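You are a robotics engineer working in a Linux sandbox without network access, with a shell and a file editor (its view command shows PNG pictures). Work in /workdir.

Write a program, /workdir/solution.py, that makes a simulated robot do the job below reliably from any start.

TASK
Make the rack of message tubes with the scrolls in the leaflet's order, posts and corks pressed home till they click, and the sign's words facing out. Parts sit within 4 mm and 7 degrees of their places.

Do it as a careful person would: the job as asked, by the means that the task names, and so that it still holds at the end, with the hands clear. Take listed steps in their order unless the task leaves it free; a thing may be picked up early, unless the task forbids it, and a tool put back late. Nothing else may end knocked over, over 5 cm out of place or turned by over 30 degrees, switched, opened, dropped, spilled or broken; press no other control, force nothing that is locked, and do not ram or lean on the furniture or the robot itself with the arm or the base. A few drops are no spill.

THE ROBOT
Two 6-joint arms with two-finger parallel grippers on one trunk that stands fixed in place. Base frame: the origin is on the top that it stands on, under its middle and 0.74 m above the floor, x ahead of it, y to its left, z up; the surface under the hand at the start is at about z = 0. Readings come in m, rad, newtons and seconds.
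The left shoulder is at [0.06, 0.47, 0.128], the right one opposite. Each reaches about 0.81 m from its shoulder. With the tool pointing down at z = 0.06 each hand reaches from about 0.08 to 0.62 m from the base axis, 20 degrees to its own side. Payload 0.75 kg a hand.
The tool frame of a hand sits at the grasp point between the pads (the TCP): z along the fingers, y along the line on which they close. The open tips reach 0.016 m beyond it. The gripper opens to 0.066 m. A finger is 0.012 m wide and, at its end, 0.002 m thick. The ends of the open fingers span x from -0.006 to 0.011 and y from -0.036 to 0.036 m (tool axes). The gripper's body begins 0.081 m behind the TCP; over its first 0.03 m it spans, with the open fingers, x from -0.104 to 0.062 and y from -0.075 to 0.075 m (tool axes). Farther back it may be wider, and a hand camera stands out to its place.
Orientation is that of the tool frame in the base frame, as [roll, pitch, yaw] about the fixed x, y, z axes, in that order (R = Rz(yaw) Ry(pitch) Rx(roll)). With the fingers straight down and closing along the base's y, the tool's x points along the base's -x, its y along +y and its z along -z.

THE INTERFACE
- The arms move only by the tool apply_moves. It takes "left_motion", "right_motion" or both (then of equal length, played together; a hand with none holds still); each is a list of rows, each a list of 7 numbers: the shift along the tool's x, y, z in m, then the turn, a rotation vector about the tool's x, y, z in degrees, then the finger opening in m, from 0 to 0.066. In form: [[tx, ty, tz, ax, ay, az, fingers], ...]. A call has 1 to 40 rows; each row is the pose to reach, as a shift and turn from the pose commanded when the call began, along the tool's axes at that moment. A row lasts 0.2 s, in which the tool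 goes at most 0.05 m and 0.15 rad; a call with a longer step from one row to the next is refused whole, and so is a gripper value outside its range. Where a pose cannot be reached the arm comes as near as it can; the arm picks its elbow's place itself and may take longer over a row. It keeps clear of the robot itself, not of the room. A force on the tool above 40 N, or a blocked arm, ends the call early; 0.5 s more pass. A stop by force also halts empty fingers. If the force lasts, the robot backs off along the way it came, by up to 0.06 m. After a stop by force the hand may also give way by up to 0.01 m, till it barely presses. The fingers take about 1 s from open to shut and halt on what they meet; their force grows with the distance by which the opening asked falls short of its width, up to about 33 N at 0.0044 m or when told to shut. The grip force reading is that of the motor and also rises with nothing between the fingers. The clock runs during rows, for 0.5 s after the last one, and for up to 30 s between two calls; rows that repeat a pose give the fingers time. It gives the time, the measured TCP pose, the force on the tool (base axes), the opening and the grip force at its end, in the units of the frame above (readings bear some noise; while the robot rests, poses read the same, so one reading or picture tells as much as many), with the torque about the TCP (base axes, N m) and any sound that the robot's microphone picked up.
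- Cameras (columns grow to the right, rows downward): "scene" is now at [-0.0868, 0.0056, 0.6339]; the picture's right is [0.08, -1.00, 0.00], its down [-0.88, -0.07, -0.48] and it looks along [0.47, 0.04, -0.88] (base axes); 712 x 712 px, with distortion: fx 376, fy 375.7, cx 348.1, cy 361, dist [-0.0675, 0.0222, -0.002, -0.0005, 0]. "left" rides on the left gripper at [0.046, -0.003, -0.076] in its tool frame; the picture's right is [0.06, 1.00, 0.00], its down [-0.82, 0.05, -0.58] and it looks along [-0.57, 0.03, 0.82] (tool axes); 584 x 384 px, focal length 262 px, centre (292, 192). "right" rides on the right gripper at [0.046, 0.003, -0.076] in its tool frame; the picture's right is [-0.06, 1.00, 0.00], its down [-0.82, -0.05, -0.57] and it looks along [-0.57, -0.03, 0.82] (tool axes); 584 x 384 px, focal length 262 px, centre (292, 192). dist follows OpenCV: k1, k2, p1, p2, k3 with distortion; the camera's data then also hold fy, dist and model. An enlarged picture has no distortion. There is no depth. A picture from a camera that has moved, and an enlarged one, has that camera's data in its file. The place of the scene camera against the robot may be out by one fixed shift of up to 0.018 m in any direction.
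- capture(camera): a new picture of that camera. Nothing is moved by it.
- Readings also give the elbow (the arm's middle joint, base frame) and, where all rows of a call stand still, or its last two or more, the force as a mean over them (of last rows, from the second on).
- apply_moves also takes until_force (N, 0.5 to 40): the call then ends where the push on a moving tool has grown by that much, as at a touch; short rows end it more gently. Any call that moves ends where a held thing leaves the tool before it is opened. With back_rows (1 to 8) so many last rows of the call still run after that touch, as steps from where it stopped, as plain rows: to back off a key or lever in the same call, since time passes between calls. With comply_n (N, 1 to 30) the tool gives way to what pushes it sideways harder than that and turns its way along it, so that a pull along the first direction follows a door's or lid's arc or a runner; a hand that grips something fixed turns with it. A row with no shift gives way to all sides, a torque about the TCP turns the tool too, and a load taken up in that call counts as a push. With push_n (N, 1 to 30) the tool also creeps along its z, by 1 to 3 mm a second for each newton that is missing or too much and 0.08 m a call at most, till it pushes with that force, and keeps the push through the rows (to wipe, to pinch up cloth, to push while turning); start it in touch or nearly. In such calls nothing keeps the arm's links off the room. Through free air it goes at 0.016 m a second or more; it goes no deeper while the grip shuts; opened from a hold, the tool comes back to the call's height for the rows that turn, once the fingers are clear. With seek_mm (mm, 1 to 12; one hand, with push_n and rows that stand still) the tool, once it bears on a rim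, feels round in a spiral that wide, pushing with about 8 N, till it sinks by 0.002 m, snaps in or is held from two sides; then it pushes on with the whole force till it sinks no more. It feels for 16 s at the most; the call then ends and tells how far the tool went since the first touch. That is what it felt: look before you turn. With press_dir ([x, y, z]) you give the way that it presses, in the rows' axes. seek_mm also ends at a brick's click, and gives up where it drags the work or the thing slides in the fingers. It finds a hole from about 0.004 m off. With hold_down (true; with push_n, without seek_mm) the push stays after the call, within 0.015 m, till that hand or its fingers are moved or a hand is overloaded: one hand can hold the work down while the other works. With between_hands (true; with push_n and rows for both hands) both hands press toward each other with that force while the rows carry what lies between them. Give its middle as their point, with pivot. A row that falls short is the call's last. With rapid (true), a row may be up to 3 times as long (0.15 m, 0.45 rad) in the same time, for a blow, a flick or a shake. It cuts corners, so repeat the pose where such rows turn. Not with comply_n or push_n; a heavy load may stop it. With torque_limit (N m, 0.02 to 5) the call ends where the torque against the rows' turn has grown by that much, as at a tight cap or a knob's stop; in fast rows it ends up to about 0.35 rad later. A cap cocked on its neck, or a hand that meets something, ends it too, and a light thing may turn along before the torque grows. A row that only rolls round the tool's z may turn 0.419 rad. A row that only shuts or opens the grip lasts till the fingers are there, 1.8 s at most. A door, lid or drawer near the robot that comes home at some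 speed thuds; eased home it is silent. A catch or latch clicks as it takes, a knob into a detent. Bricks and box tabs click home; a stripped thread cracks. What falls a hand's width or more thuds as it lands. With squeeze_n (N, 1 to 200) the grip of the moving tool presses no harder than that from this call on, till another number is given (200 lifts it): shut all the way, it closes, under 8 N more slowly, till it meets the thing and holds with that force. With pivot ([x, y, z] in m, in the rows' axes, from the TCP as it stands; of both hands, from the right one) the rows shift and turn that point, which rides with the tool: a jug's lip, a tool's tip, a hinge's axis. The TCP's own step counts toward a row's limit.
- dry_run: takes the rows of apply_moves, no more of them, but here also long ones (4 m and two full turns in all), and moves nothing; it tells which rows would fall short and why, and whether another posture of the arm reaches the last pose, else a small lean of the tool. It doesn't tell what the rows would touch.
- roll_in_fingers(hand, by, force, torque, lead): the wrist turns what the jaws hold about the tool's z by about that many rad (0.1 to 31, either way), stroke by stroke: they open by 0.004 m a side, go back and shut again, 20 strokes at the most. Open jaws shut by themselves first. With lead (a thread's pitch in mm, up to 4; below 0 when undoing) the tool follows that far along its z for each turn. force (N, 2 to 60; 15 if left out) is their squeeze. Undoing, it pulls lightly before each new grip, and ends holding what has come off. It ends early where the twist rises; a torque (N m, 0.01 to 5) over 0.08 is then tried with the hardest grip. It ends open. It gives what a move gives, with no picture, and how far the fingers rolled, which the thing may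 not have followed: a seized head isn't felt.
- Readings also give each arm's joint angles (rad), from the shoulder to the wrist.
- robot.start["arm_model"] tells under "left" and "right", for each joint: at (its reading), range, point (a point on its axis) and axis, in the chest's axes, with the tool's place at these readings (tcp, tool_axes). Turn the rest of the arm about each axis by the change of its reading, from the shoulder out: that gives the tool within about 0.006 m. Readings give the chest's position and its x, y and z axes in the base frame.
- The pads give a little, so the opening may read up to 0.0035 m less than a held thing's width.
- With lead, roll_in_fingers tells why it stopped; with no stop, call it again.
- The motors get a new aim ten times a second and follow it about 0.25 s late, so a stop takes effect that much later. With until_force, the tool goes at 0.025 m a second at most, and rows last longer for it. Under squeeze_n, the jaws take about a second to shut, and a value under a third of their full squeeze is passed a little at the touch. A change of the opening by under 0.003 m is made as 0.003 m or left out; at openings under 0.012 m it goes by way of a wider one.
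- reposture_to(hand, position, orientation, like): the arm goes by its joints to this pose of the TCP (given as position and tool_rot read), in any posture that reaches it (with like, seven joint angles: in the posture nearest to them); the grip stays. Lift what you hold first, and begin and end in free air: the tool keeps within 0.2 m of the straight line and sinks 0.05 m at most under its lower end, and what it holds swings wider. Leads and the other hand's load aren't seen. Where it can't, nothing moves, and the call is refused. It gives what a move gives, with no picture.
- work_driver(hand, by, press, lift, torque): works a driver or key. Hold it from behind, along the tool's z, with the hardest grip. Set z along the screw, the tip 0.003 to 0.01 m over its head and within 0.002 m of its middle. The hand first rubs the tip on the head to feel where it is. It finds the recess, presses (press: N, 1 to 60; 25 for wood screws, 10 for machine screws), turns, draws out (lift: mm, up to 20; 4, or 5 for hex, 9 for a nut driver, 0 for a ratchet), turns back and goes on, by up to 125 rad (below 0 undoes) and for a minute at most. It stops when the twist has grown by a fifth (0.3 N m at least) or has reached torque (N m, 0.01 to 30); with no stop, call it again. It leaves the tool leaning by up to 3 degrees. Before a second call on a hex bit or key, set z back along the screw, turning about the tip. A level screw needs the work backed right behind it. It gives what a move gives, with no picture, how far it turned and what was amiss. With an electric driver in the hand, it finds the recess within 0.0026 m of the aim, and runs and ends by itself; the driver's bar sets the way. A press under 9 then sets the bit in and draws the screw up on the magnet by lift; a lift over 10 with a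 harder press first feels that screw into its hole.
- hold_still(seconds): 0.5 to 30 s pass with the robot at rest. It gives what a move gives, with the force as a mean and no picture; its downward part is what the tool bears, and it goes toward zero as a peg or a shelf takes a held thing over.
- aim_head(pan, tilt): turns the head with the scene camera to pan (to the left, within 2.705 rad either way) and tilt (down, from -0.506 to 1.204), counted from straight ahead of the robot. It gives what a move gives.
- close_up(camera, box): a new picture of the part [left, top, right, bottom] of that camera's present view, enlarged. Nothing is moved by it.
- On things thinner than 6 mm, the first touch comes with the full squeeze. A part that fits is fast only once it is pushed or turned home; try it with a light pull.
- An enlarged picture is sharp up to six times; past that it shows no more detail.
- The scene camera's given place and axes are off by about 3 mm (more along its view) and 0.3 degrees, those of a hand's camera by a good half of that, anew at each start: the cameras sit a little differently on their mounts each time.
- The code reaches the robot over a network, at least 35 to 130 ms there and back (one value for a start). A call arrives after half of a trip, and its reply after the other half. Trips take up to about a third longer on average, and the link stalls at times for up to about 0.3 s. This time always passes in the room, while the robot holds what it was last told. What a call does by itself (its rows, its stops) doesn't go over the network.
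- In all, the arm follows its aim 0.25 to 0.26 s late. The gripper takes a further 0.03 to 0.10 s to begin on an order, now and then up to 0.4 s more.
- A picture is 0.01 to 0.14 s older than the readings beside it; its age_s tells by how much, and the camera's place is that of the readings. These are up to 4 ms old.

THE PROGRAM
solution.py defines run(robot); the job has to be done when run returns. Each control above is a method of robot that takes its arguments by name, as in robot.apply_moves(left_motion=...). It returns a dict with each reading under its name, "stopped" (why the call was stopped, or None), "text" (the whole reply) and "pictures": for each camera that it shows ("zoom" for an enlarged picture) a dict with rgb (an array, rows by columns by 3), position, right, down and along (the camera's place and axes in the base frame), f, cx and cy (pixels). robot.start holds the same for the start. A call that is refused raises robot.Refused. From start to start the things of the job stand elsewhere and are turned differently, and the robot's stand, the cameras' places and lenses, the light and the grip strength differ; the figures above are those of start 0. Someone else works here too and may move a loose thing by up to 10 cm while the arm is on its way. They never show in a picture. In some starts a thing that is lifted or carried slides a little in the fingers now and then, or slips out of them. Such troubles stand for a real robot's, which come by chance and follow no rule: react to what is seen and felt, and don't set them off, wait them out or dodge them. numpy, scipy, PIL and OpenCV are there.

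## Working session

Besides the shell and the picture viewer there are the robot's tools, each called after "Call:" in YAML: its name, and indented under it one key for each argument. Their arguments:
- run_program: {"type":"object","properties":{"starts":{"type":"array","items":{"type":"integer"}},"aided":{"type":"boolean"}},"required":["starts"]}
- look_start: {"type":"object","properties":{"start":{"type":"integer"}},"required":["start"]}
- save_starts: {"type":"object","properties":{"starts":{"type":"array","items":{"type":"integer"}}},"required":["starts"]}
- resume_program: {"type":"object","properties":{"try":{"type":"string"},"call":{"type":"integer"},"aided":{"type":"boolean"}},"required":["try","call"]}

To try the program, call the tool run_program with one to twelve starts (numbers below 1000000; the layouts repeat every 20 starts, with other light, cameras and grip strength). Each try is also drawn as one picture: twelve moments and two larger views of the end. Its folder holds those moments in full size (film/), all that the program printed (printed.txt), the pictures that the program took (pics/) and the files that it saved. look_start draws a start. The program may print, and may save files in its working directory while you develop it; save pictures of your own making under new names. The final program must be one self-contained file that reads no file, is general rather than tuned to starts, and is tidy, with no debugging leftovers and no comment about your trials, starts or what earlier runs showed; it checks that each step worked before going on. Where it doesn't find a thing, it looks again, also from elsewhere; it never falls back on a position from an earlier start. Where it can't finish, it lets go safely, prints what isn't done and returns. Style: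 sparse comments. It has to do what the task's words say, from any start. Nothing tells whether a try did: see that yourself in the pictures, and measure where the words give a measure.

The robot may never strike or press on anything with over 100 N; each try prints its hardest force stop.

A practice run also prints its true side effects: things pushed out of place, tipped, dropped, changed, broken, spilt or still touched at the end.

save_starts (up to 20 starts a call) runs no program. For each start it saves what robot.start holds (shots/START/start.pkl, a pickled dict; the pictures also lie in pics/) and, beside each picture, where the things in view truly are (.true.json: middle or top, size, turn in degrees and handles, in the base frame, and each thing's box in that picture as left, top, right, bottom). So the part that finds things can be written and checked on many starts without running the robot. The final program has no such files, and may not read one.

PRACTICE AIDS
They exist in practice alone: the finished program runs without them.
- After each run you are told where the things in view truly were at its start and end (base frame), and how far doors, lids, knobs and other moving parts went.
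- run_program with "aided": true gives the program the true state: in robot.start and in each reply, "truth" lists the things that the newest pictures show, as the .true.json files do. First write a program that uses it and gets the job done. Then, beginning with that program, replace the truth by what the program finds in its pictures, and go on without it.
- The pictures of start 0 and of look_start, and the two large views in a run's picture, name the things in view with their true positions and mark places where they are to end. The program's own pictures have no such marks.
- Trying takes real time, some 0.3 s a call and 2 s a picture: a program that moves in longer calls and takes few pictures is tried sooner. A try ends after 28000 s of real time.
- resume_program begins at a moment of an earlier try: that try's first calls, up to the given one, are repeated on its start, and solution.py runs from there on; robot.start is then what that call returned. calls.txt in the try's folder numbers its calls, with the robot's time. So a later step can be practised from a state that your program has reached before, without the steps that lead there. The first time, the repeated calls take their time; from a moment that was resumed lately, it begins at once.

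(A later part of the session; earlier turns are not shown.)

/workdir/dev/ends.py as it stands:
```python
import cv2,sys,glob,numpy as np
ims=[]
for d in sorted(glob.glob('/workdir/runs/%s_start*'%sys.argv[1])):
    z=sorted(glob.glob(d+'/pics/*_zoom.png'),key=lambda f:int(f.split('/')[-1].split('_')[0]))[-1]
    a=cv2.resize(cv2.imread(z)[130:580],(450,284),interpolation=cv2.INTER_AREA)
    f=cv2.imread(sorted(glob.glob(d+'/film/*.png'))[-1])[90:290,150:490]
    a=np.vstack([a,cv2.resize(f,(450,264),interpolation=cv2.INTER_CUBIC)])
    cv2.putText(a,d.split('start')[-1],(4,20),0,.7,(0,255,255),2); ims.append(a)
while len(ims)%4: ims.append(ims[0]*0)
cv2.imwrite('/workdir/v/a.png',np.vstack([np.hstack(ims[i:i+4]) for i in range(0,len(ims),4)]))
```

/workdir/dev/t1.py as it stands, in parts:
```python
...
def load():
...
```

Call:
run_program:
  starts: [444,445,446,447,448,449,450,451]

```text
start 444: the program ran to its end; ended at 1061 s after 758 calls; force stops 0; side effects: none; picture: runs/093_start444/film.png
truly, at the start (base frame, m): rack top plate middle [0.27, 0.015, 0.021], turned -90.0 degrees; message tube middle [0.504, 0.314, 0.053], turned 117.0 degrees; pink message scroll middle [0.437, -0.292, 0.046], turned -90.0 degrees; message tube middle [0.507, 0.378, 0.053], turned 131.0 degrees; yellow message scroll middle [0.437, -0.151, 0.046], turned -90.0 degrees; message tube middle [0.371, 0.402, 0.053], turned 47.0 degrees; green message scroll middle [0.437, -0.339, 0.046], turned -90.0 degrees; message tube middle [0.364, 0.181, 0.053], turned 140.0 degrees; blue message scroll middle [0.437, -0.198, 0.046], turned -90.0 degrees; message tube middle [0.452, -0.049, 0.053], turned -169.0 degrees; purple message scroll middle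 [0.437, -0.245, 0.046], turned -90.0 degrees; rack sign middle [0.27, -0.225, 0.025], turned -90.0 degrees; rack post middle [0.17, 0.212, 0.009], turned 139.0 degrees; rack post middle [0.183, 0.287, 0.009], turned 159.0 degrees; cork stopper middle [0.479, 0.271, 0.021], turned 178.0 degrees; cork stopper middle [0.434, 0.431, 0.013], turned -179.0 degrees
truly, at the end (base frame, m): rack top plate middle [0.39, 0.014, 0.069], turned -89.0 degrees; message tube middle [0.388, 0.094, 0.063], turned 86.0 degrees; pink message scroll middle [0.388, 0.094, 0.057], turned -46.0 degrees; message tube middle [0.388, 0.054, 0.063], turned 91.0 degrees; yellow message scroll middle [0.391, 0.056, 0.057], turned -59.0 degrees; message tube middle [0.39, -0.026, 0.063], turned -2.0 degrees; green message scroll middle [0.39, 0.015, 0.057], turned -54.0 degrees; message tube middle [0.39, 0.014, 0.063], turned 120.0 degrees; blue message scroll middle [0.389, -0.029, 0.057], turned -62.0 degrees; message tube middle [0.39, -0.066, 0.063], turned -168.0 degrees; purple message scroll middle [0.387, -0.067, 0.057], turned -78.0 degrees; rack sign middle [0.356, 0.014, 0.035], turned -89.0 degrees; rack post middle [0.388, 0.125, 0.051], turned 26.0 degrees; rack post middle [0.391, -0.095, 0.051], turned 139.0 degrees; cork stopper middle [0.388, 0.094, 0.107], turned 170.0 degrees; cork stopper middle [0.39, -0.066, 0.107], turned 72.0 degrees
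setback: the cork is not where it was

start 445: the program ran to its end; ended at 895 s after 656 calls; force stops 0; side effects: none; picture: runs/093_start445/film.png
truly, at the start (base frame, m): rack top plate middle [0.27, 0.015, 0.021], turned -90.0 degrees; message tube middle [0.383, 0.396, 0.053], turned 10.0 degrees; pink message scroll middle [0.437, -0.292, 0.046], turned -90.0 degrees; message tube middle [0.33, 0.369, 0.053], turned 66.0 degrees; yellow message scroll middle [0.437, -0.151, 0.046], turned -90.0 degrees; message tube middle [0.576, 0.407, 0.012], turned 90.0 degrees; green message scroll middle [0.437, -0.339, 0.046], turned -90.0 degrees; message tube middle [0.51, 0.091, 0.053], turned -80.0 degrees; blue message scroll middle [0.437, -0.198, 0.046], turned -90.0 degrees; message tube middle [0.503, 0.008, 0.053], turned 88.0 degrees; purple message scroll middle [0.437, -0.245, 0.046], turned -90.0 degrees; rack sign middle [0.27, -0.225, 0.025], turned -90.0 degrees; rack post middle [0.187, 0.238, 0.011], turned 122.0 degrees; rack post middle [0.224, 0.316, 0.019], turned 138.0 degrees; cork stopper middle [0.353, 0.259, 0.021], turned 104.0 degrees; cork stopper middle [0.394, 0.329, 0.021], turned 34.0 degrees
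truly, at the end (base frame, m): rack top plate middle [0.389, 0.014, 0.069], turned -90.0 degrees; message tube middle [0.388, 0.016, 0.063], turned -31.0 degrees; pink message scroll middle [0.389, 0.094, 0.057], turned 64.0 degrees; message tube middle [0.388, -0.026, 0.063], turned 26.0 degrees; yellow message scroll middle [0.388, 0.055, 0.057], turned -61.0 degrees; message tube middle [0.389, 0.094, 0.063], turned 38.0 degrees; green message scroll middle [0.388, 0.016, 0.057], turned -57.0 degrees; message tube middle [0.388, -0.066, 0.063], turned -99.0 degrees; blue message scroll middle [0.388, -0.026, 0.057], turned -47.0 degrees; message tube middle [0.389, 0.055, 0.063], turned 79.0 degrees; purple message scroll middle [0.388, -0.066, 0.057], turned -80.0 degrees; rack sign middle [0.354, 0.016, 0.035], turned -90.0 degrees; rack post middle [0.387, -0.095, 0.051], turned 19.0 degrees; rack post middle [0.389, 0.125, 0.051], turned 55.0 degrees; cork stopper middle [0.389, 0.094, 0.107], turned 73.0 degrees; cork stopper middle [0.389, 0.055, 0.107], turned -26.0 degrees

start 446: the program ran to its end; ended at 1036 s after 732 calls; force stops 0; side effects: none; picture: runs/093_start446/film.png
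truly, at the start (base frame, m): rack top plate middle [0.27, 0.015, 0.021], turned -90.0 degrees; message tube middle [0.336, 0.277, 0.053], turned -102.0 degrees; pink message scroll middle [0.437, -0.292, 0.046], turned -90.0 degrees; message tube middle [0.412, 0.465, 0.012], turned -5.0 degrees; yellow message scroll middle [0.437, -0.151, 0.046], turned -90.0 degrees; message tube middle [0.519, 0.317, 0.053], turned -158.0 degrees; green message scroll middle [0.437, -0.339, 0.046], turned -90.0 degrees; message tube middle [0.493, 0.193, 0.053], turned -62.0 degrees; blue message scroll middle [0.437, -0.198, 0.046], turned -90.0 degrees; message tube middle [0.458, -0.016, 0.053], turned 51.0 degrees; purple message scroll middle [0.437, -0.245, 0.046], turned -90.0 degrees; rack sign middle [0.27, -0.225, 0.025], turned -90.0 degrees; rack post middle [0.184, -0.057, 0.009], turned -178.0 degrees; rack post middle [0.179, 0.008, 0.009], turned 44.0 degrees; cork stopper middle [0.508, 0.264, 0.021], turned -102.0 degrees; cork stopper middle [0.337, 0.432, 0.013], turned -180.0 degrees
truly, at the end (base frame, m): rack top plate middle [0.389, 0.016, 0.069], turned -90.0 degrees; message tube middle [0.388, 0.016, 0.063], turned -132.0 degrees; pink message scroll middle [0.389, 0.094, 0.057], turned -45.0 degrees; message tube middle [0.388, 0.094, 0.063], turned 150.0 degrees; yellow message scroll middle [0.388, 0.055, 0.057], turned -56.0 degrees; message tube middle [0.387, -0.024, 0.063], turned 160.0 degrees; green message scroll middle [0.388, 0.016, 0.057], turned -47.0 degrees; message tube middle [0.388, 0.055, 0.063], turned -94.0 degrees; blue message scroll middle [0.389, -0.026, 0.057], turned -49.0 degrees; message tube middle [0.388,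 -0.065, 0.063], turned 50.0 degrees; purple message scroll middle [0.387, -0.066, 0.057], turned -98.0 degrees; rack sign middle [0.354, 0.016, 0.035], turned -90.0 degrees; rack post middle [0.389, 0.125, 0.051], turned -64.0 degrees; rack post middle [0.388, -0.095, 0.051], turned 132.0 degrees; cork stopper middle [0.388, 0.094, 0.107], turned -132.0 degrees; cork stopper middle [0.388, -0.065, 0.107], turned -3.0 degrees

start 447: the program ran to its end; ended at 930 s after 681 calls; force stops 0; side effects: none; picture: runs/093_start447/film.png
truly, at the start (base frame, m): rack top plate middle [0.27, 0.015, 0.021], turned -90.0 degrees; message tube middle [0.339, 0.27, 0.053], turned -133.0 degrees; pink message scroll middle [0.437, -0.292, 0.046], turned -90.0 degrees; message tube middle [0.52, 0.361, 0.053], turned -80.0 degrees; yellow message scroll middle [0.437, -0.151, 0.046], turned -90.0 degrees; message tube middle [0.316, 0.362, 0.053], turned -112.0 degrees; green message scroll middle [0.437, -0.339, 0.046], turned -90.0 degrees; message tube middle [0.437, 0.225, 0.056], turned -90.0 degrees; blue message scroll middle [0.437, -0.198, 0.046], turned -90.0 degrees; message tube middle [0.502, -0.125, 0.053], turned -70.0 degrees; purple message scroll middle [0.437, -0.245, 0.046], turned -90.0 degrees; rack sign middle [0.27, -0.225, 0.025], turned -90.0 degrees; rack post middle [0.25, 0.367, 0.019], turned -153.0 degrees; rack post middle [0.2, 0.294, 0.017], turned 146.0 degrees; cork stopper middle [0.476, 0.279, 0.021], turned 155.0 degrees; cork stopper middle [0.567, 0.274, 0.011], turned 63.0 degrees
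truly, at the end (base frame, m): rack top plate middle [0.39, 0.016, 0.069], turned -90.0 degrees; message tube middle [0.389, 0.017, 0.063], turned -154.0 degrees; pink message scroll middle [0.392, 0.096, 0.057], turned 59.0 degrees; message tube middle [0.39, -0.024, 0.063], turned -132.0 degrees; yellow message scroll middle [0.391, 0.058, 0.057], turned -60.0 degrees; message tube middle [0.389, 0.097, 0.063], turned -154.0 degrees; green message scroll middle [0.39, 0.017, 0.057], turned -46.0 degrees; message tube middle [0.39, 0.057, 0.063], turned -120.0 degrees; blue message scroll middle [0.391, -0.024, 0.057], turned -49.0 degrees; message tube middle [0.39, -0.063, 0.063], turned -60.0 degrees; purple message scroll middle [0.39, -0.063, 0.057], turned -81.0 degrees; rack sign middle [0.355, 0.017, 0.035], turned -90.0 degrees; rack post middle [0.389, -0.093, 0.051], turned 102.0 degrees; rack post middle [0.39, 0.127, 0.051], turned -96.0 degrees; cork stopper middle [0.39, 0.057, 0.107], turned 94.0 degrees; cork stopper middle [0.39, -0.063, 0.107], turned 124.0 degrees

start 448: the program ran to its end; ended at 947 s after 674 calls; force stops 0; side effects: none; picture: runs/093_start448/film.png
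truly, at the start (base frame, m): rack top plate middle [0.27, 0.015, 0.021], turned -90.0 degrees; message tube middle [0.364, 0.299, 0.053], turned -152.0 degrees; pink message scroll middle [0.437, -0.292, 0.046], turned -90.0 degrees; message tube middle [0.492, 0.341, 0.053], turned -101.0 degrees; yellow message scroll middle [0.437, -0.151, 0.046], turned -90.0 degrees; message tube middle [0.382, 0.467, 0.012], turned -6.0 degrees; green message scroll middle [0.437, -0.339, 0.046], turned -90.0 degrees; message tube middle [0.487, 0.138, 0.053], turned 112.0 degrees; blue message scroll middle [0.437, -0.198, 0.046], turned -90.0 degrees; message tube middle [0.492, -0.129, 0.053], turned 9.0 degrees; purple message scroll middle [0.437, -0.245, 0.046], turned -90.0 degrees; rack sign middle [0.27, -0.225, 0.025], turned -90.0 degrees; rack post middle [0.311, 0.176, 0.019], turned 49.0 degrees; rack post middle [0.282, 0.369, 0.019], turned -82.0 degrees; cork stopper middle [0.503, 0.395, 0.021], turned 39.0 degrees; cork stopper middle [0.504, 0.246, 0.021], turned 19.0 degrees
truly, at the end (base frame, m): rack top plate middle [0.388, 0.014, 0.069], turned -90.0 degrees; message tube middle [0.387, 0.016, 0.063], turned 178.0 degrees; pink message scroll middle [0.387, 0.096, 0.057], turned -45.0 degrees; message tube middle [0.387, -0.026, 0.063], turned -152.0 degrees; yellow message scroll middle [0.387, 0.057, 0.057], turned -59.0 degrees; message tube middle [0.388, 0.094, 0.063], turned -138.0 degrees; green message scroll middle [0.388, 0.016, 0.057], turned -46.0 degrees; message tube middle [0.388, 0.055, 0.063], turned 102.0 degrees; blue message scroll middle [0.389, -0.025, 0.057], turned -60.0 degrees; message tube middle [0.387, -0.065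, 0.063], turned 17.0 degrees; purple message scroll middle [0.387, -0.064, 0.057], turned -80.0 degrees; rack sign middle [0.354, 0.015, 0.035], turned -90.0 degrees; rack post middle [0.387, 0.124, 0.051], turned -106.0 degrees; rack post middle [0.387, -0.096, 0.051], turned 120.0 degrees; cork stopper middle [0.388, 0.094, 0.107], turned -11.0 degrees; cork stopper middle [0.388, 0.055, 0.107], turned -21.0 degrees

start 449: the program ran to its end; ended at 1112 s after 788 calls; force stops 0; side effects: none; picture: runs/093_start449/film.png
truly, at the start (base frame, m): rack top plate middle [0.27, 0.015, 0.021], turned -90.0 degrees; message tube middle [0.577, 0.259, 0.012], turned -95.0 degrees; pink message scroll middle [0.437, -0.292, 0.046], turned -90.0 degrees; message tube middle [0.32, 0.429, 0.043], turned -52.0 degrees; yellow message scroll middle [0.437, -0.151, 0.046], turned -90.0 degrees; message tube middle [0.583, 0.329, 0.012], turned 90.0 degrees; green message scroll middle [0.437, -0.339, 0.046], turned -90.0 degrees; message tube middle [0.508, 0.199, 0.053], turned 150.0 degrees; blue message scroll middle [0.437, -0.198, 0.046], turned -90.0 degrees; message tube middle [0.398, 0.204, 0.053], turned 42.0 degrees; purple message scroll middle [0.437, -0.245, 0.046], turned -90.0 degrees; rack sign middle [0.27, -0.225, 0.025], turned -90.0 degrees; rack post middle [0.167, 0.254, 0.009], turned 170.0 degrees; rack post middle [0.258, 0.315, 0.019], turned 58.0 degrees; cork stopper middle [0.363, 0.317, 0.021], turned 38.0 degrees; cork stopper middle [0.325, 0.271, 0.021], turned 105.0 degrees
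truly, at the end (base frame, m): rack top plate middle [0.389, 0.015, 0.069], turned -90.0 degrees; message tube middle [0.389, 0.095, 0.063], turned -177.0 degrees; pink message scroll middle [0.392, 0.096, 0.057], turned 60.0 degrees; message tube middle [0.388, 0.015, 0.063], turned -103.0 degrees; yellow message scroll middle [0.388, 0.058, 0.057], turned -74.0 degrees; message tube middle [0.389, 0.055, 0.063], turned -43.0 degrees; green message scroll middle [0.388, 0.015, 0.057], turned -40.0 degrees; message tube middle [0.389, -0.026, 0.063], turned 118.0 degrees; blue message scroll middle [0.39, -0.025, 0.057], turned -51.0 degrees; message tube middle [0.388, -0.065, 0.063], turned 18.0 degrees; purple message scroll middle [0.39, -0.062, 0.057], turned -89.0 degrees; rack sign middle [0.354, 0.014, 0.035], turned -90.0 degrees; rack post middle [0.388, 0.124, 0.051], turned 5.0 degrees; rack post middle [0.387, -0.096, 0.051], turned 135.0 degrees; cork stopper middle [0.389, 0.095, 0.107], turned 19.0 degrees; cork stopper middle [0.389, 0.055, 0.107], turned 96.0 degrees
setback: stopped in row 7 (left hand): the held thing left the tool; the commanded pose is now the measured one
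setback: stopped in row 9 (left hand): the held thing left the tool; the commanded pose is now the measured one

start 450: the program ran to its end; ended at 966 s after 695 calls; force stops 0; side effects: none; picture: runs/093_start450/film.png
truly, at the start (base frame, m): rack top plate middle [0.27, 0.015, 0.021], turned -90.0 degrees; message tube middle [0.376, 0.286, 0.053], turned -69.0 degrees; pink message scroll middle [0.437, -0.292, 0.046], turned -90.0 degrees; message tube middle [0.362, 0.401, 0.053], turned 125.0 degrees; yellow message scroll middle [0.437, -0.151, 0.046], turned -90.0 degrees; message tube middle [0.501, 0.343, 0.053], turned 25.0 degrees; green message scroll middle [0.437, -0.339, 0.046], turned -90.0 degrees; message tube middle [0.473, 0.048, 0.053], turned 146.0 degrees; blue message scroll middle [0.437, -0.198, 0.046], turned -90.0 degrees; message tube middle [0.502, 0.216, 0.053], turned -172.0 degrees; purple message scroll middle [0.437, -0.245, 0.046], turned -90.0 degrees; rack sign middle [0.27, -0.225, 0.025], turned -90.0 degrees; rack post middle [0.213, 0.087, 0.019], turned -114.0 degrees; rack post middle [0.248, 0.194, 0.019], turned 115.0 degrees; cork stopper middle [0.487, 0.268, 0.021], turned -96.0 degrees; cork stopper middle [0.501, 0.407, 0.021], turned 124.0 degrees
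truly, at the end (base frame, m): rack top plate middle [0.389, 0.014, 0.069], turned -90.0 degrees; message tube middle [0.388, -0.025, 0.063], turned -101.0 degrees; pink message scroll middle [0.39, 0.095, 0.057], turned 60.0 degrees; message tube middle [0.388, 0.095, 0.063], turned 83.0 degrees; yellow message scroll middle [0.389, 0.054, 0.057], turned -60.0 degrees; message tube middle [0.388, 0.055, 0.063], turned -16.0 degrees; green message scroll middle [0.39, 0.015, 0.057], turned -47.0 degrees; message tube middle [0.389, -0.066, 0.063], turned 135.0 degrees; blue message scroll middle [0.389, -0.026, 0.057], turned -49.0 degrees; message tube middle [0.389, 0.015, 0.063], turned 169.0 degrees; purple message scroll middle [0.389, -0.067, 0.057], turned -91.0 degrees; rack sign middle [0.354, 0.015, 0.035], turned -90.0 degrees; rack post middle [0.388, -0.095, 0.051], turned 136.0 degrees; rack post middle [0.389, 0.125, 0.051], turned -32.0 degrees; cork stopper middle [0.388, 0.055, 0.107], turned -157.0 degrees; cork stopper middle [0.388, 0.095, 0.107], turned 93.0 degrees
setback: the cork is not where it was

start 451: the program ran to its end; ended at 960 s after 698 calls; force stops 0; side effects: none; picture: runs/093_start451/film.png
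truly, at the start (base frame, m): rack top plate middle [0.27, -0.035, 0.021], turned -90.0 degrees; message tube middle [0.523, 0.303, 0.053], turned -154.0 degrees; pink message scroll middle [0.437, -0.342, 0.046], turned -90.0 degrees; message tube middle [0.369, 0.281, 0.053], turned 28.0 degrees; yellow message scroll middle [0.437, -0.201, 0.046], turned -90.0 degrees; message tube middle [0.517, 0.244, 0.053], turned -106.0 degrees; green message scroll middle [0.437, -0.389, 0.046], turned -90.0 degrees; message tube middle [0.493, -0.043, 0.053], turned -8.0 degrees; blue message scroll middle [0.437, -0.248, 0.046], turned -90.0 degrees; message tube middle [0.333, 0.154, 0.053], turned -38.0 degrees; purple message scroll middle [0.437, -0.295, 0.046], turned -90.0 degrees; rack sign middle [0.27, -0.275, 0.025], turned -90.0 degrees; rack post middle [0.216, -0.149, 0.019], turned 97.0 degrees; rack post middle [0.279, 0.13, 0.019], turned 19.0 degrees; cork stopper middle [0.454, 0.379, 0.011], turned -13.0 degrees; cork stopper middle [0.384, 0.218, 0.021], turned 81.0 degrees
truly, at the end (base frame, m): rack top plate middle [0.39, -0.033, 0.069], turned -90.0 degrees; message tube middle [0.389, 0.047, 0.063], turned 166.0 degrees; pink message scroll middle [0.39, 0.046, 0.057], turned -45.0 degrees; message tube middle [0.39, 0.005, 0.063], turned -3.0 degrees; yellow message scroll middle [0.391, 0.005, 0.057], turned -71.0 degrees; message tube middle [0.389, -0.074, 0.063], turned -146.0 degrees; green message scroll middle [0.389, -0.034, 0.057], turned -55.0 degrees; message tube middle [0.389, -0.114, 0.063], turned -8.0 degrees; blue message scroll middle [0.389, -0.075, 0.057], turned -101.0 degrees; message tube middle [0.388, -0.033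, 0.063], turned -49.0 degrees; purple message scroll middle [0.389, -0.113, 0.057], turned -81.0 degrees; rack sign middle [0.355, -0.033, 0.035], turned -90.0 degrees; rack post middle [0.389, 0.076, 0.051], turned -114.0 degrees; rack post middle [0.388, -0.144, 0.051], turned 134.0 degrees; cork stopper middle [0.39, 0.005, 0.107], turned 7.0 degrees; cork stopper middle [0.389, 0.047, 0.107], turned 51.0 degrees
```

```bash
cd /workdir; python3 dev/ends.py 093
```

```text
(no output)
```

View /workdir/v/a.png

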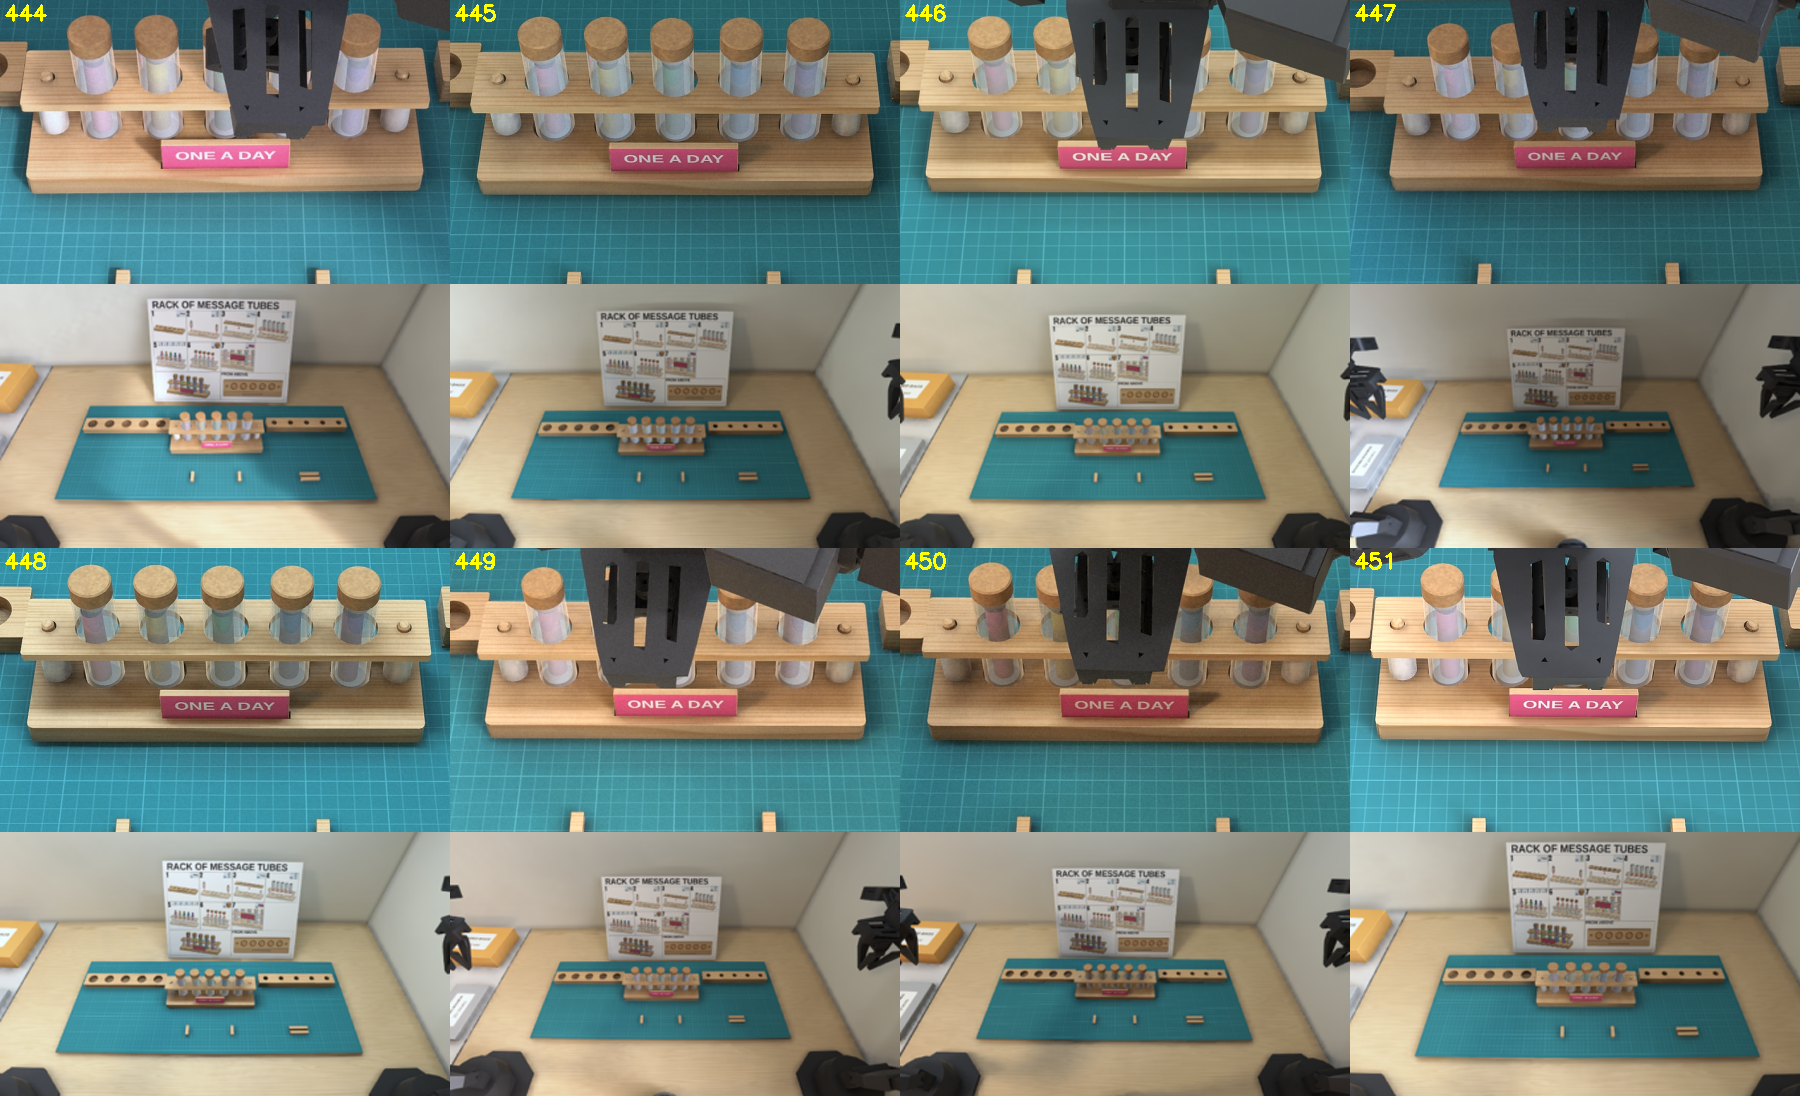

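```bash
cd /workdir; ls runs/093_start444; python3 - <<'EOF'
import pickle,glob,numpy as np
A=[];B=[];T=[]
for f in sorted(glob.glob('/workdir/runs/0[5-9]*/log.pkl')):
    L=pickle.load(open(f,'rb')); t=[e[2]['truth'] for e in L if e[2].get('truth')]
    if not t: continue
    t=t[-1]; g=lambda k:[x for x in t if k in x['name']]
    posts=[x['centre'] for x in g('post') if abs(x['centre'][2]-.051)<.001]
    tubes=np.array([x['centre'] for x in g('tube') if abs(x['centre'][2]-.063)<.001])
    if len(posts)<2 or len(tubes)<5: continue
    p,q=np.array(posts)[:,:2]; places=np.array([(p+q)/2+k*.04*(q-p)/.22 for k in range(-2,3)])
    for s in g('scroll'):
        if abs(s['centre'][2]-.057)<.001:
            A.append(np.linalg.norm(tubes[:,:2]-s['centre'][:2],axis=1).min()); B.append(np.linalg.norm(places-s['centre'][:2],axis=1).min()); T.append(s['tilt'])
for n,X in (('tube',A),('place',B)): print(n,len(X),(np.percentile(X,[50,90,99,100])*1e3).round(1),(np.array(X)>.00399).sum())
print(np.bincount(np.array(T).astype(int)))
EOF
```

```text
calls.txt
film
film.png
pics
printed.txt
solution.py
tube 428 [1.4 2.2 3.6 4. ] 1
place 428 [1.6 3.  3.8 4.1] 2
[422   0   0   0   0   0   0   0   0   0   0   0   0   0   0   0   0   0
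   0   0   0   0   0   0   0   0   0   0   0   0   0   0   0   0   0   0
   0   0   0   0   0   0   0   0   0   0   0   0   0   0   0   0   0   0
   0   0   0   0   0   0   0   0   0   0   0   0   0   0   0   0   0   0
   0   0   0   0   0   0   0   0   0   0   0   0   0   0   0   0   0   0
   0   0   0   0   0   0   0   0   0   0   0   0   0   0   0   0   0   0
   0   0   0   0   0   0   0   0   0   0   0   0   0   0   0   0   0   0
   0   0   0   0   0   0   0   0   0   0   0   0   0   0   0   0   0   0
   0   0   0   0   0   0   0   0   0   0   0   0   0   0   0   0   0   0
   0   0   0   0   0   0   0   0   0   0   0   0   0   0   0   0   0   0
   6]
```

Call:
run_program:
  starts: [452,453,454,455,456,457,458,459]

```text
start 452: the program ran to its end; ended at 945 s after 688 calls; force stops 0; side effects: none; picture: runs/094_start452/film.png
truly, at the start (base frame, m): rack top plate middle [0.27, 0.015, 0.021], turned -90.0 degrees; message tube middle [0.438, 0.274, 0.056], turned 101.0 degrees; pink message scroll middle [0.437, -0.292, 0.046], turned -90.0 degrees; message tube middle [0.523, 0.33, 0.053], turned 145.0 degrees; yellow message scroll middle [0.437, -0.151, 0.046], turned -90.0 degrees; message tube middle [0.339, 0.376, 0.053], turned -168.0 degrees; green message scroll middle [0.437, -0.339, 0.046], turned -90.0 degrees; message tube middle [0.495, 0.228, 0.053], turned -147.0 degrees; blue message scroll middle [0.437, -0.198, 0.046], turned -90.0 degrees; message tube middle [0.459, 0.123, 0.053], turned -70.0 degrees; purple message scroll middle [0.437, -0.245, 0.046], turned -90.0 degrees; rack sign middle [0.27, -0.225, 0.025], turned -90.0 degrees; rack post middle [0.29, 0.402, 0.019], turned 24.0 degrees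; rack post middle [0.289, 0.361, 0.019], turned 34.0 degrees; cork stopper middle [0.486, 0.399, 0.021], turned 122.0 degrees; cork stopper middle [0.4, 0.43, 0.011], turned -146.0 degrees
truly, at the end (base frame, m): rack top plate middle [0.39, 0.015, 0.069], turned -90.0 degrees; message tube middle [0.389, 0.015, 0.063], turned 82.0 degrees; pink message scroll middle [0.39, 0.095, 0.057], turned 74.0 degrees; message tube middle [0.389, 0.095, 0.063], turned 94.0 degrees; yellow message scroll middle [0.39, 0.054, 0.057], turned -59.0 degrees; message tube middle [0.389, 0.056, 0.063], turned 152.0 degrees; green message scroll middle [0.39, 0.016, 0.057], turned -55.0 degrees; message tube middle [0.39, -0.025, 0.063], turned -176.0 degrees; blue message scroll middle [0.39, -0.025, 0.057], turned -42.0 degrees; message tube middle [0.39, -0.065, 0.063], turned -91.0 degrees; purple message scroll middle [0.391, -0.066, 0.057], turned -65.0 degrees; rack sign middle [0.356, 0.015, 0.035], turned -90.0 degrees; rack post middle [0.39, 0.125, 0.051], turned -106.0 degrees; rack post middle [0.39, -0.095, 0.051], turned 67.0 degrees; cork stopper middle [0.389, 0.095, 0.107], turned 61.0 degrees; cork stopper middle [0.389, 0.015, 0.107], turned -165.0 degrees

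start 453: the program ran to its end; ended at 964 s after 703 calls; force stops 0; side effects: none; picture: runs/094_start453/film.png
truly, at the start (base frame, m): rack top plate middle [0.27, -0.035, 0.021], turned -90.0 degrees; message tube middle [0.512, 0.26, 0.053], turned -117.0 degrees; pink message scroll middle [0.437, -0.342, 0.046], turned -90.0 degrees; message tube middle [0.387, 0.346, 0.053], turned 104.0 degrees; yellow message scroll middle [0.437, -0.201, 0.046], turned -90.0 degrees; message tube middle [0.334, 0.316, 0.053], turned 161.0 degrees; green message scroll middle [0.437, -0.389, 0.046], turned -90.0 degrees; message tube middle [0.498, 0.09, 0.053], turned 21.0 degrees; blue message scroll middle [0.437, -0.248, 0.046], turned -90.0 degrees; message tube middle [0.395, 0.147, 0.053], turned -18.0 degrees; purple message scroll middle [0.437, -0.295, 0.046], turned -90.0 degrees; rack sign middle [0.27, -0.275, 0.025], turned -90.0 degrees; rack post middle [0.31, 0.176, 0.019], turned 72.0 degrees; rack post middle [0.168, -0.063, 0.009], turned 44.0 degrees; cork stopper middle [0.479, 0.36, 0.021], turned 80.0 degrees; cork stopper middle [0.508, 0.211, 0.021], turned 152.0 degrees
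truly, at the end (base frame, m): rack top plate middle [0.388, -0.035, 0.069], turned -90.0 degrees; message tube middle [0.389, -0.075, 0.063], turned -167.0 degrees; pink message scroll middle [0.388, 0.047, 0.057], turned -46.0 degrees; message tube middle [0.388, 0.046, 0.063], turned 74.0 degrees; yellow message scroll middle [0.388, 0.006, 0.057], turned -56.0 degrees; message tube middle [0.388, 0.005, 0.063], turned 131.0 degrees; green message scroll middle [0.388, -0.036, 0.057], turned -75.0 degrees; message tube middle [0.389, -0.115, 0.063], turned 11.0 degrees; blue message scroll middle [0.388, -0.072, 0.057], turned -91.0 degrees; message tube middle [0.388, -0.036, 0.063], turned -38.0 degrees; purple message scroll middle [0.388, -0.114, 0.057], turned -80.0 degrees; rack sign middle [0.354, -0.036, 0.035], turned -90.0 degrees; rack post middle [0.387, 0.075, 0.051], turned -115.0 degrees; rack post middle [0.388, -0.145, 0.051], turned -144.0 degrees; cork stopper middle [0.389, -0.115, 0.107], turned -37.0 degrees; cork stopper middle [0.388, 0.005, 0.107], turned 94.0 degrees
setback: the cork is not where it was

start 454: the program ran to its end; ended at 931 s after 682 calls; force stops 0; side effects: none; picture: runs/094_start454/film.png
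truly, at the start (base frame, m): rack top plate middle [0.27, -0.035, 0.021], turned -90.0 degrees; message tube middle [0.363, 0.263, 0.053], turned 83.0 degrees; pink message scroll middle [0.437, -0.342, 0.046], turned -90.0 degrees; message tube middle [0.336, 0.201, 0.053], turned -121.0 degrees; yellow message scroll middle [0.437, -0.201, 0.046], turned -90.0 degrees; message tube middle [0.497, 0.24, 0.053], turned 37.0 degrees; green message scroll middle [0.437, -0.389, 0.046], turned -90.0 degrees; message tube middle [0.505, 0.147, 0.053], turned 39.0 degrees; blue message scroll middle [0.437, -0.248, 0.046], turned -90.0 degrees; message tube middle [0.501, -0.078, 0.053], turned 175.0 degrees; purple message scroll middle [0.437, -0.295, 0.046], turned -90.0 degrees; rack sign middle [0.27, -0.275, 0.025], turned -90.0 degrees; rack post middle [0.24, 0.133, 0.019], turned 116.0 degrees; rack post middle [0.178, 0.061, 0.009], turned 167.0 degrees; cork stopper middle [0.503, 0.358, 0.021], turned -150.0 degrees; cork stopper middle [0.39, 0.348, 0.021], turned -84.0 degrees
truly, at the end (base frame, m): rack top plate middle [0.389, -0.036, 0.069], turned -90.0 degrees; message tube middle [0.388, 0.003, 0.063], turned 52.0 degrees; pink message scroll middle [0.386, 0.044, 0.057], turned -44.0 degrees; message tube middle [0.387, -0.037, 0.063], turned -137.0 degrees; yellow message scroll middle [0.388, 0.004, 0.057], turned -49.0 degrees; message tube middle [0.387, 0.044, 0.063], turned 9.0 degrees; green message scroll middle [0.388, -0.037, 0.057], turned -75.0 degrees; message tube middle [0.388, -0.076, 0.063], turned 10.0 degrees; blue message scroll middle [0.387, -0.075, 0.057], turned -55.0 degrees; message tube middle [0.389, -0.115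, 0.063], turned -175.0 degrees; purple message scroll middle [0.388, -0.115, 0.057], turned -80.0 degrees; rack sign middle [0.354, -0.037, 0.035], turned -90.0 degrees; rack post middle [0.387, 0.074, 0.051], turned 21.0 degrees; rack post middle [0.389, -0.146, 0.051], turned 4.0 degrees; cork stopper middle [0.387, 0.044, 0.107], turned -179.0 degrees; cork stopper middle [0.388, 0.003, 0.107], turned -134.0 degrees

start 455: the program ran to its end; ended at 1061 s after 734 calls; force stops 0; side effects: none; picture: runs/094_start455/film.png
truly, at the start (base frame, m): rack top plate middle [0.27, -0.035, 0.021], turned -90.0 degrees; message tube middle [0.491, 0.279, 0.053], turned 70.0 degrees; pink message scroll middle [0.437, -0.342, 0.046], turned -90.0 degrees; message tube middle [0.333, 0.416, 0.012], turned 0.0 degrees; yellow message scroll middle [0.437, -0.201, 0.046], turned -90.0 degrees; message tube middle [0.506, 0.419, 0.012], turned 177.0 degrees; green message scroll middle [0.437, -0.389, 0.046], turned -90.0 degrees; message tube middle [0.506, 0.08, 0.053], turned 3.0 degrees; blue message scroll middle [0.437, -0.248, 0.046], turned -90.0 degrees; message tube middle [0.346, 0.153, 0.053], turned 57.0 degrees; purple message scroll middle [0.437, -0.295, 0.046], turned -90.0 degrees; rack sign middle [0.27, -0.275, 0.025], turned -90.0 degrees; rack post middle [0.185, 0.257, 0.013], turned -137.0 degrees; rack post middle [0.206, 0.191, 0.019], turned 131.0 degrees; cork stopper middle [0.318, 0.27, 0.021], turned 149.0 degrees; cork stopper middle [0.51, 0.202, 0.021], turned 34.0 degrees
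truly, at the end (base frame, m): rack top plate middle [0.387, -0.035, 0.069], turned -90.0 degrees; message tube middle [0.388, -0.075, 0.063], turned 21.0 degrees; pink message scroll middle [0.385, 0.045, 0.057], turned -34.0 degrees; message tube middle [0.387, 0.005, 0.063], turned -173.0 degrees; yellow message scroll middle [0.386, 0.004, 0.057], turned -105.0 degrees; message tube middle [0.386, 0.045, 0.063], turned 10.0 degrees; green message scroll middle [0.387, -0.038, 0.057], turned -51.0 degrees; message tube middle [0.387, -0.114, 0.063], turned -17.0 degrees; blue message scroll middle [0.385, -0.076, 0.057], turned -89.0 degrees; message tube middle [0.387, -0.035, 0.063], turned 57.0 degrees; purple message scroll middle [0.386, -0.114, 0.057], turned -91.0 degrees; rack sign middle [0.353, -0.035, 0.035], turned -90.0 degrees; rack post middle [0.387, -0.145, 0.051], turned 75.0 degrees; rack post middle [0.386, 0.075, 0.051], turned 95.0 degrees; cork stopper middle [0.386, 0.045, 0.107], turned 130.0 degrees; cork stopper middle [0.387, 0.005, 0.107], turned 4.0 degrees
setback: the post is not where it was

start 456: the program ran to its end; ended at 936 s after 683 calls; force stops 0; side effects: none; picture: runs/094_start456/film.png
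truly, at the start (base frame, m): rack top plate middle [0.27, -0.035, 0.021], turned -90.0 degrees; message tube middle [0.399, 0.246, 0.053], turned -113.0 degrees; pink message scroll middle [0.437, -0.342, 0.046], turned -90.0 degrees; message tube middle [0.338, 0.271, 0.053], turned 38.0 degrees; yellow message scroll middle [0.437, -0.201, 0.046], turned -90.0 degrees; message tube middle [0.398, 0.427, 0.012], turned 163.0 degrees; green message scroll middle [0.437, -0.389, 0.046], turned -90.0 degrees; message tube middle [0.494, 0.092, 0.053], turned -140.0 degrees; blue message scroll middle [0.437, -0.248, 0.046], turned -90.0 degrees; message tube middle [0.437, 0.125, 0.056], turned -90.0 degrees; purple message scroll middle [0.437, -0.295, 0.046], turned -90.0 degrees; rack sign middle [0.27, -0.275, 0.025], turned -90.0 degrees; rack post middle [0.302, 0.136, 0.019], turned -46.0 degrees; rack post middle [0.168, 0.178, 0.009], turned 179.0 degrees; cork stopper middle [0.478, 0.375, 0.011], turned -115.0 degrees; cork stopper middle [0.371, 0.195, 0.021], turned 17.0 degrees
truly, at the end (base frame, m): rack top plate middle [0.39, -0.035, 0.069], turned -90.0 degrees; message tube middle [0.389, 0.005, 0.063], turned -131.0 degrees; pink message scroll middle [0.39, 0.048, 0.057], turned -46.0 degrees; message tube middle [0.389, -0.035, 0.063], turned 16.0 degrees; yellow message scroll middle [0.389, 0.004, 0.057], turned -43.0 degrees; message tube middle [0.388, 0.046, 0.063], turned 31.0 degrees; green message scroll middle [0.39, -0.037, 0.057], turned -74.0 degrees; message tube middle [0.39, -0.075, 0.063], turned -161.0 degrees; blue message scroll middle [0.39, -0.076, 0.057], turned -85.0 degrees; message tube middle [0.389, -0.115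, 0.063], turned -98.0 degrees; purple message scroll middle [0.389, -0.113, 0.057], turned -80.0 degrees; rack sign middle [0.355, -0.035, 0.035], turned -90.0 degrees; rack post middle [0.389, -0.145, 0.051], turned -109.0 degrees; rack post middle [0.388, 0.075, 0.051], turned -85.0 degrees; cork stopper middle [0.389, 0.005, 0.107], turned -84.0 degrees; cork stopper middle [0.388, 0.046, 0.107], turned -4.0 degrees

start 457: the program ran to its end; ended at 975 s after 676 calls; force stops 0; side effects: none; picture: runs/094_start457/film.png
truly, at the start (base frame, m): rack top plate middle [0.27, 0.015, 0.021], turned -90.0 degrees; message tube middle [0.526, 0.468, 0.012], turned 176.0 degrees; pink message scroll middle [0.437, -0.292, 0.046], turned -90.0 degrees; message tube middle [0.434, 0.469, 0.012], turned 0.0 degrees; yellow message scroll middle [0.437, -0.151, 0.046], turned -90.0 degrees; message tube middle [0.344, 0.413, 0.053], turned -117.0 degrees; green message scroll middle [0.437, -0.339, 0.046], turned -90.0 degrees; message tube middle [0.399, 0.225, 0.053], turned -113.0 degrees; blue message scroll middle [0.437, -0.198, 0.046], turned -90.0 degrees; message tube middle [0.487, 0.146, 0.053], turned -147.0 degrees; purple message scroll middle [0.437, -0.245, 0.046], turned -90.0 degrees; rack sign middle [0.27, -0.225, 0.025], turned -90.0 degrees; rack post middle [0.187, 0.097, 0.013], turned 118.0 degrees; rack post middle [0.212, 0.297, 0.019], turned 161.0 degrees; cork stopper middle [0.385, 0.303, 0.021], turned 21.0 degrees; cork stopper middle [0.52, 0.294, 0.021], turned 70.0 degrees
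truly, at the end (base frame, m): rack top plate middle [0.391, 0.016, 0.069], turned -90.0 degrees; message tube middle [0.389, 0.096, 0.063], turned -58.0 degrees; pink message scroll middle [0.388, 0.098, 0.057], turned -47.0 degrees; message tube middle [0.39, 0.056, 0.063], turned -173.0 degrees; yellow message scroll middle [0.39, 0.056, 0.057], turned -38.0 degrees; message tube middle [0.39, 0.016, 0.063], turned -168.0 degrees; green message scroll middle [0.39, 0.017, 0.057], turned -46.0 degrees; message tube middle [0.391, -0.025, 0.063], turned -133.0 degrees; blue message scroll middle [0.391, -0.024, 0.057], turned -64.0 degrees; message tube middle [0.391, -0.064, 0.063], turned -167.0 degrees; purple message scroll middle [0.39, -0.064, 0.057], turned -80.0 degrees; rack sign middle [0.356, 0.016, 0.035], turned -90.0 degrees; rack post middle [0.391, -0.094, 0.051], turned 177.0 degrees; rack post middle [0.389, 0.126, 0.051], turned 15.0 degrees; cork stopper middle [0.39, 0.056, 0.107], turned -19.0 degrees; cork stopper middle [0.389, 0.096, 0.107], turned 73.0 degrees

start 458: the program ran to its end; ended at 930 s after 699 calls; force stops 0; side effects: none; picture: runs/094_start458/film.png
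truly, at the start (base frame, m): rack top plate middle [0.22, 0.015, 0.021], turned -90.0 degrees; message tube middle [0.434, 0.363, 0.053], turned 150.0 degrees; pink message scroll middle [0.387, -0.292, 0.046], turned -90.0 degrees; message tube middle [0.29, 0.307, 0.053], turned 58.0 degrees; yellow message scroll middle [0.387, -0.151, 0.046], turned -90.0 degrees; message tube middle [0.352, 0.27, 0.053], turned 57.0 degrees; green message scroll middle [0.387, -0.339, 0.046], turned -90.0 degrees; message tube middle [0.305, 0.182, 0.053], turned 116.0 degrees; blue message scroll middle [0.387, -0.198, 0.046], turned -90.0 degrees; message tube middle [0.428, 0.216, 0.053], turned 106.0 degrees; purple message scroll middle [0.387, -0.245, 0.046], turned -90.0 degrees; rack sign middle [0.22, -0.225, 0.025], turned -90.0 degrees; rack post middle [0.146, 0.307, 0.016], turned 143.0 degrees; rack post middle [0.167, 0.052, 0.019], turned -165.0 degrees; cork stopper middle [0.379, 0.425, 0.011], turned 48.0 degrees; cork stopper middle [0.269, 0.251, 0.021], turned -124.0 degrees
truly, at the end (base frame, m): rack top plate middle [0.339, 0.014, 0.069], turned -90.0 degrees; message tube middle [0.338, 0.094, 0.063], turned 100.0 degrees; pink message scroll middle [0.34, 0.093, 0.057], turned -61.0 degrees; message tube middle [0.339, 0.014, 0.063], turned 30.0 degrees; yellow message scroll middle [0.34, 0.053, 0.057], turned -60.0 degrees; message tube middle [0.339, 0.054, 0.063], turned 28.0 degrees; green message scroll middle [0.34, 0.015, 0.057], turned -45.0 degrees; message tube middle [0.339, -0.066, 0.063], turned 107.0 degrees; blue message scroll middle [0.338, -0.026, 0.057], turned -91.0 degrees; message tube middle [0.339, -0.027, 0.063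], turned 75.0 degrees; purple message scroll middle [0.338, -0.068, 0.057], turned -95.0 degrees; rack sign middle [0.305, 0.015, 0.035], turned -90.0 degrees; rack post middle [0.339, 0.124, 0.051], turned -6.0 degrees; rack post middle [0.339, -0.096, 0.051], turned 135.0 degrees; cork stopper middle [0.339, 0.054, 0.107], turned 76.0 degrees; cork stopper middle [0.338, 0.094, 0.107], turned -120.0 degrees
setback: the cork is not where it was

start 459: the program ran to its end; ended at 933 s after 694 calls; force stops 0; side effects: none; picture: runs/094_start459/film.png
truly, at the start (base frame, m): rack top plate middle [0.27, 0.015, 0.021], turned -90.0 degrees; message tube middle [0.321, 0.412, 0.053], turned 175.0 degrees; pink message scroll middle [0.437, -0.292, 0.046], turned -90.0 degrees; message tube middle [0.364, 0.253, 0.053], turned 73.0 degrees; yellow message scroll middle [0.437, -0.151, 0.046], turned -90.0 degrees; message tube middle [0.394, 0.316, 0.053], turned 6.0 degrees; green message scroll middle [0.437, -0.339, 0.046], turned -90.0 degrees; message tube middle [0.476, 0.081, 0.053], turned 39.0 degrees; blue message scroll middle [0.437, -0.198, 0.046], turned -90.0 degrees; message tube middle [0.472, 0.128, 0.053], turned 169.0 degrees; purple message scroll middle [0.437, -0.245, 0.046], turned -90.0 degrees; rack sign middle [0.27, -0.225, 0.025], turned -90.0 degrees; rack post middle [0.262, 0.254, 0.019], turned -156.0 degrees; rack post middle [0.227, 0.25, 0.019], turned 0.0 degrees; cork stopper middle [0.521, 0.365, 0.021], turned 136.0 degrees; cork stopper middle [0.502, 0.286, 0.021], turned 18.0 degrees
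truly, at the end (base frame, m): rack top plate middle [0.389, 0.015, 0.069], turned -90.0 degrees; message tube middle [0.389, -0.065, 0.063], turned 124.0 degrees; pink message scroll middle [0.39, 0.096, 0.057], turned 60.0 degrees; message tube middle [0.389, -0.025, 0.063], turned 43.0 degrees; yellow message scroll middle [0.39, 0.057, 0.057], turned -59.0 degrees; message tube middle [0.388, 0.016, 0.063], turned -34.0 degrees; green message scroll middle [0.389, 0.017, 0.057], turned -53.0 degrees; message tube middle [0.388, 0.096, 0.063], turned 28.0 degrees; blue message scroll middle [0.389, -0.024, 0.057], turned -45.0 degrees; message tube middle [0.389, 0.055, 0.063], turned 156.0 degrees; purple message scroll middle [0.388, -0.064, 0.057], turned -90.0 degrees; rack sign middle [0.354, 0.016, 0.035], turned -90.0 degrees; rack post middle [0.388, 0.126, 0.051], turned -57.0 degrees; rack post middle [0.388, -0.094, 0.051], turned 103.0 degrees; cork stopper middle [0.388, 0.096, 0.107], turned 86.0 degrees; cork stopper middle [0.389, 0.055, 0.107], turned -23.0 degrees
setback: the cork is not where it was
```

```bash
cd /workdir && cmp solution.py dev/sol093.py && echo same && python3 dev/ends.py 094 && ls -la v/a.png
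```

```text
same
-rw-r--r-- 1 agent agent 2517492 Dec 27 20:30 v/a.png
```

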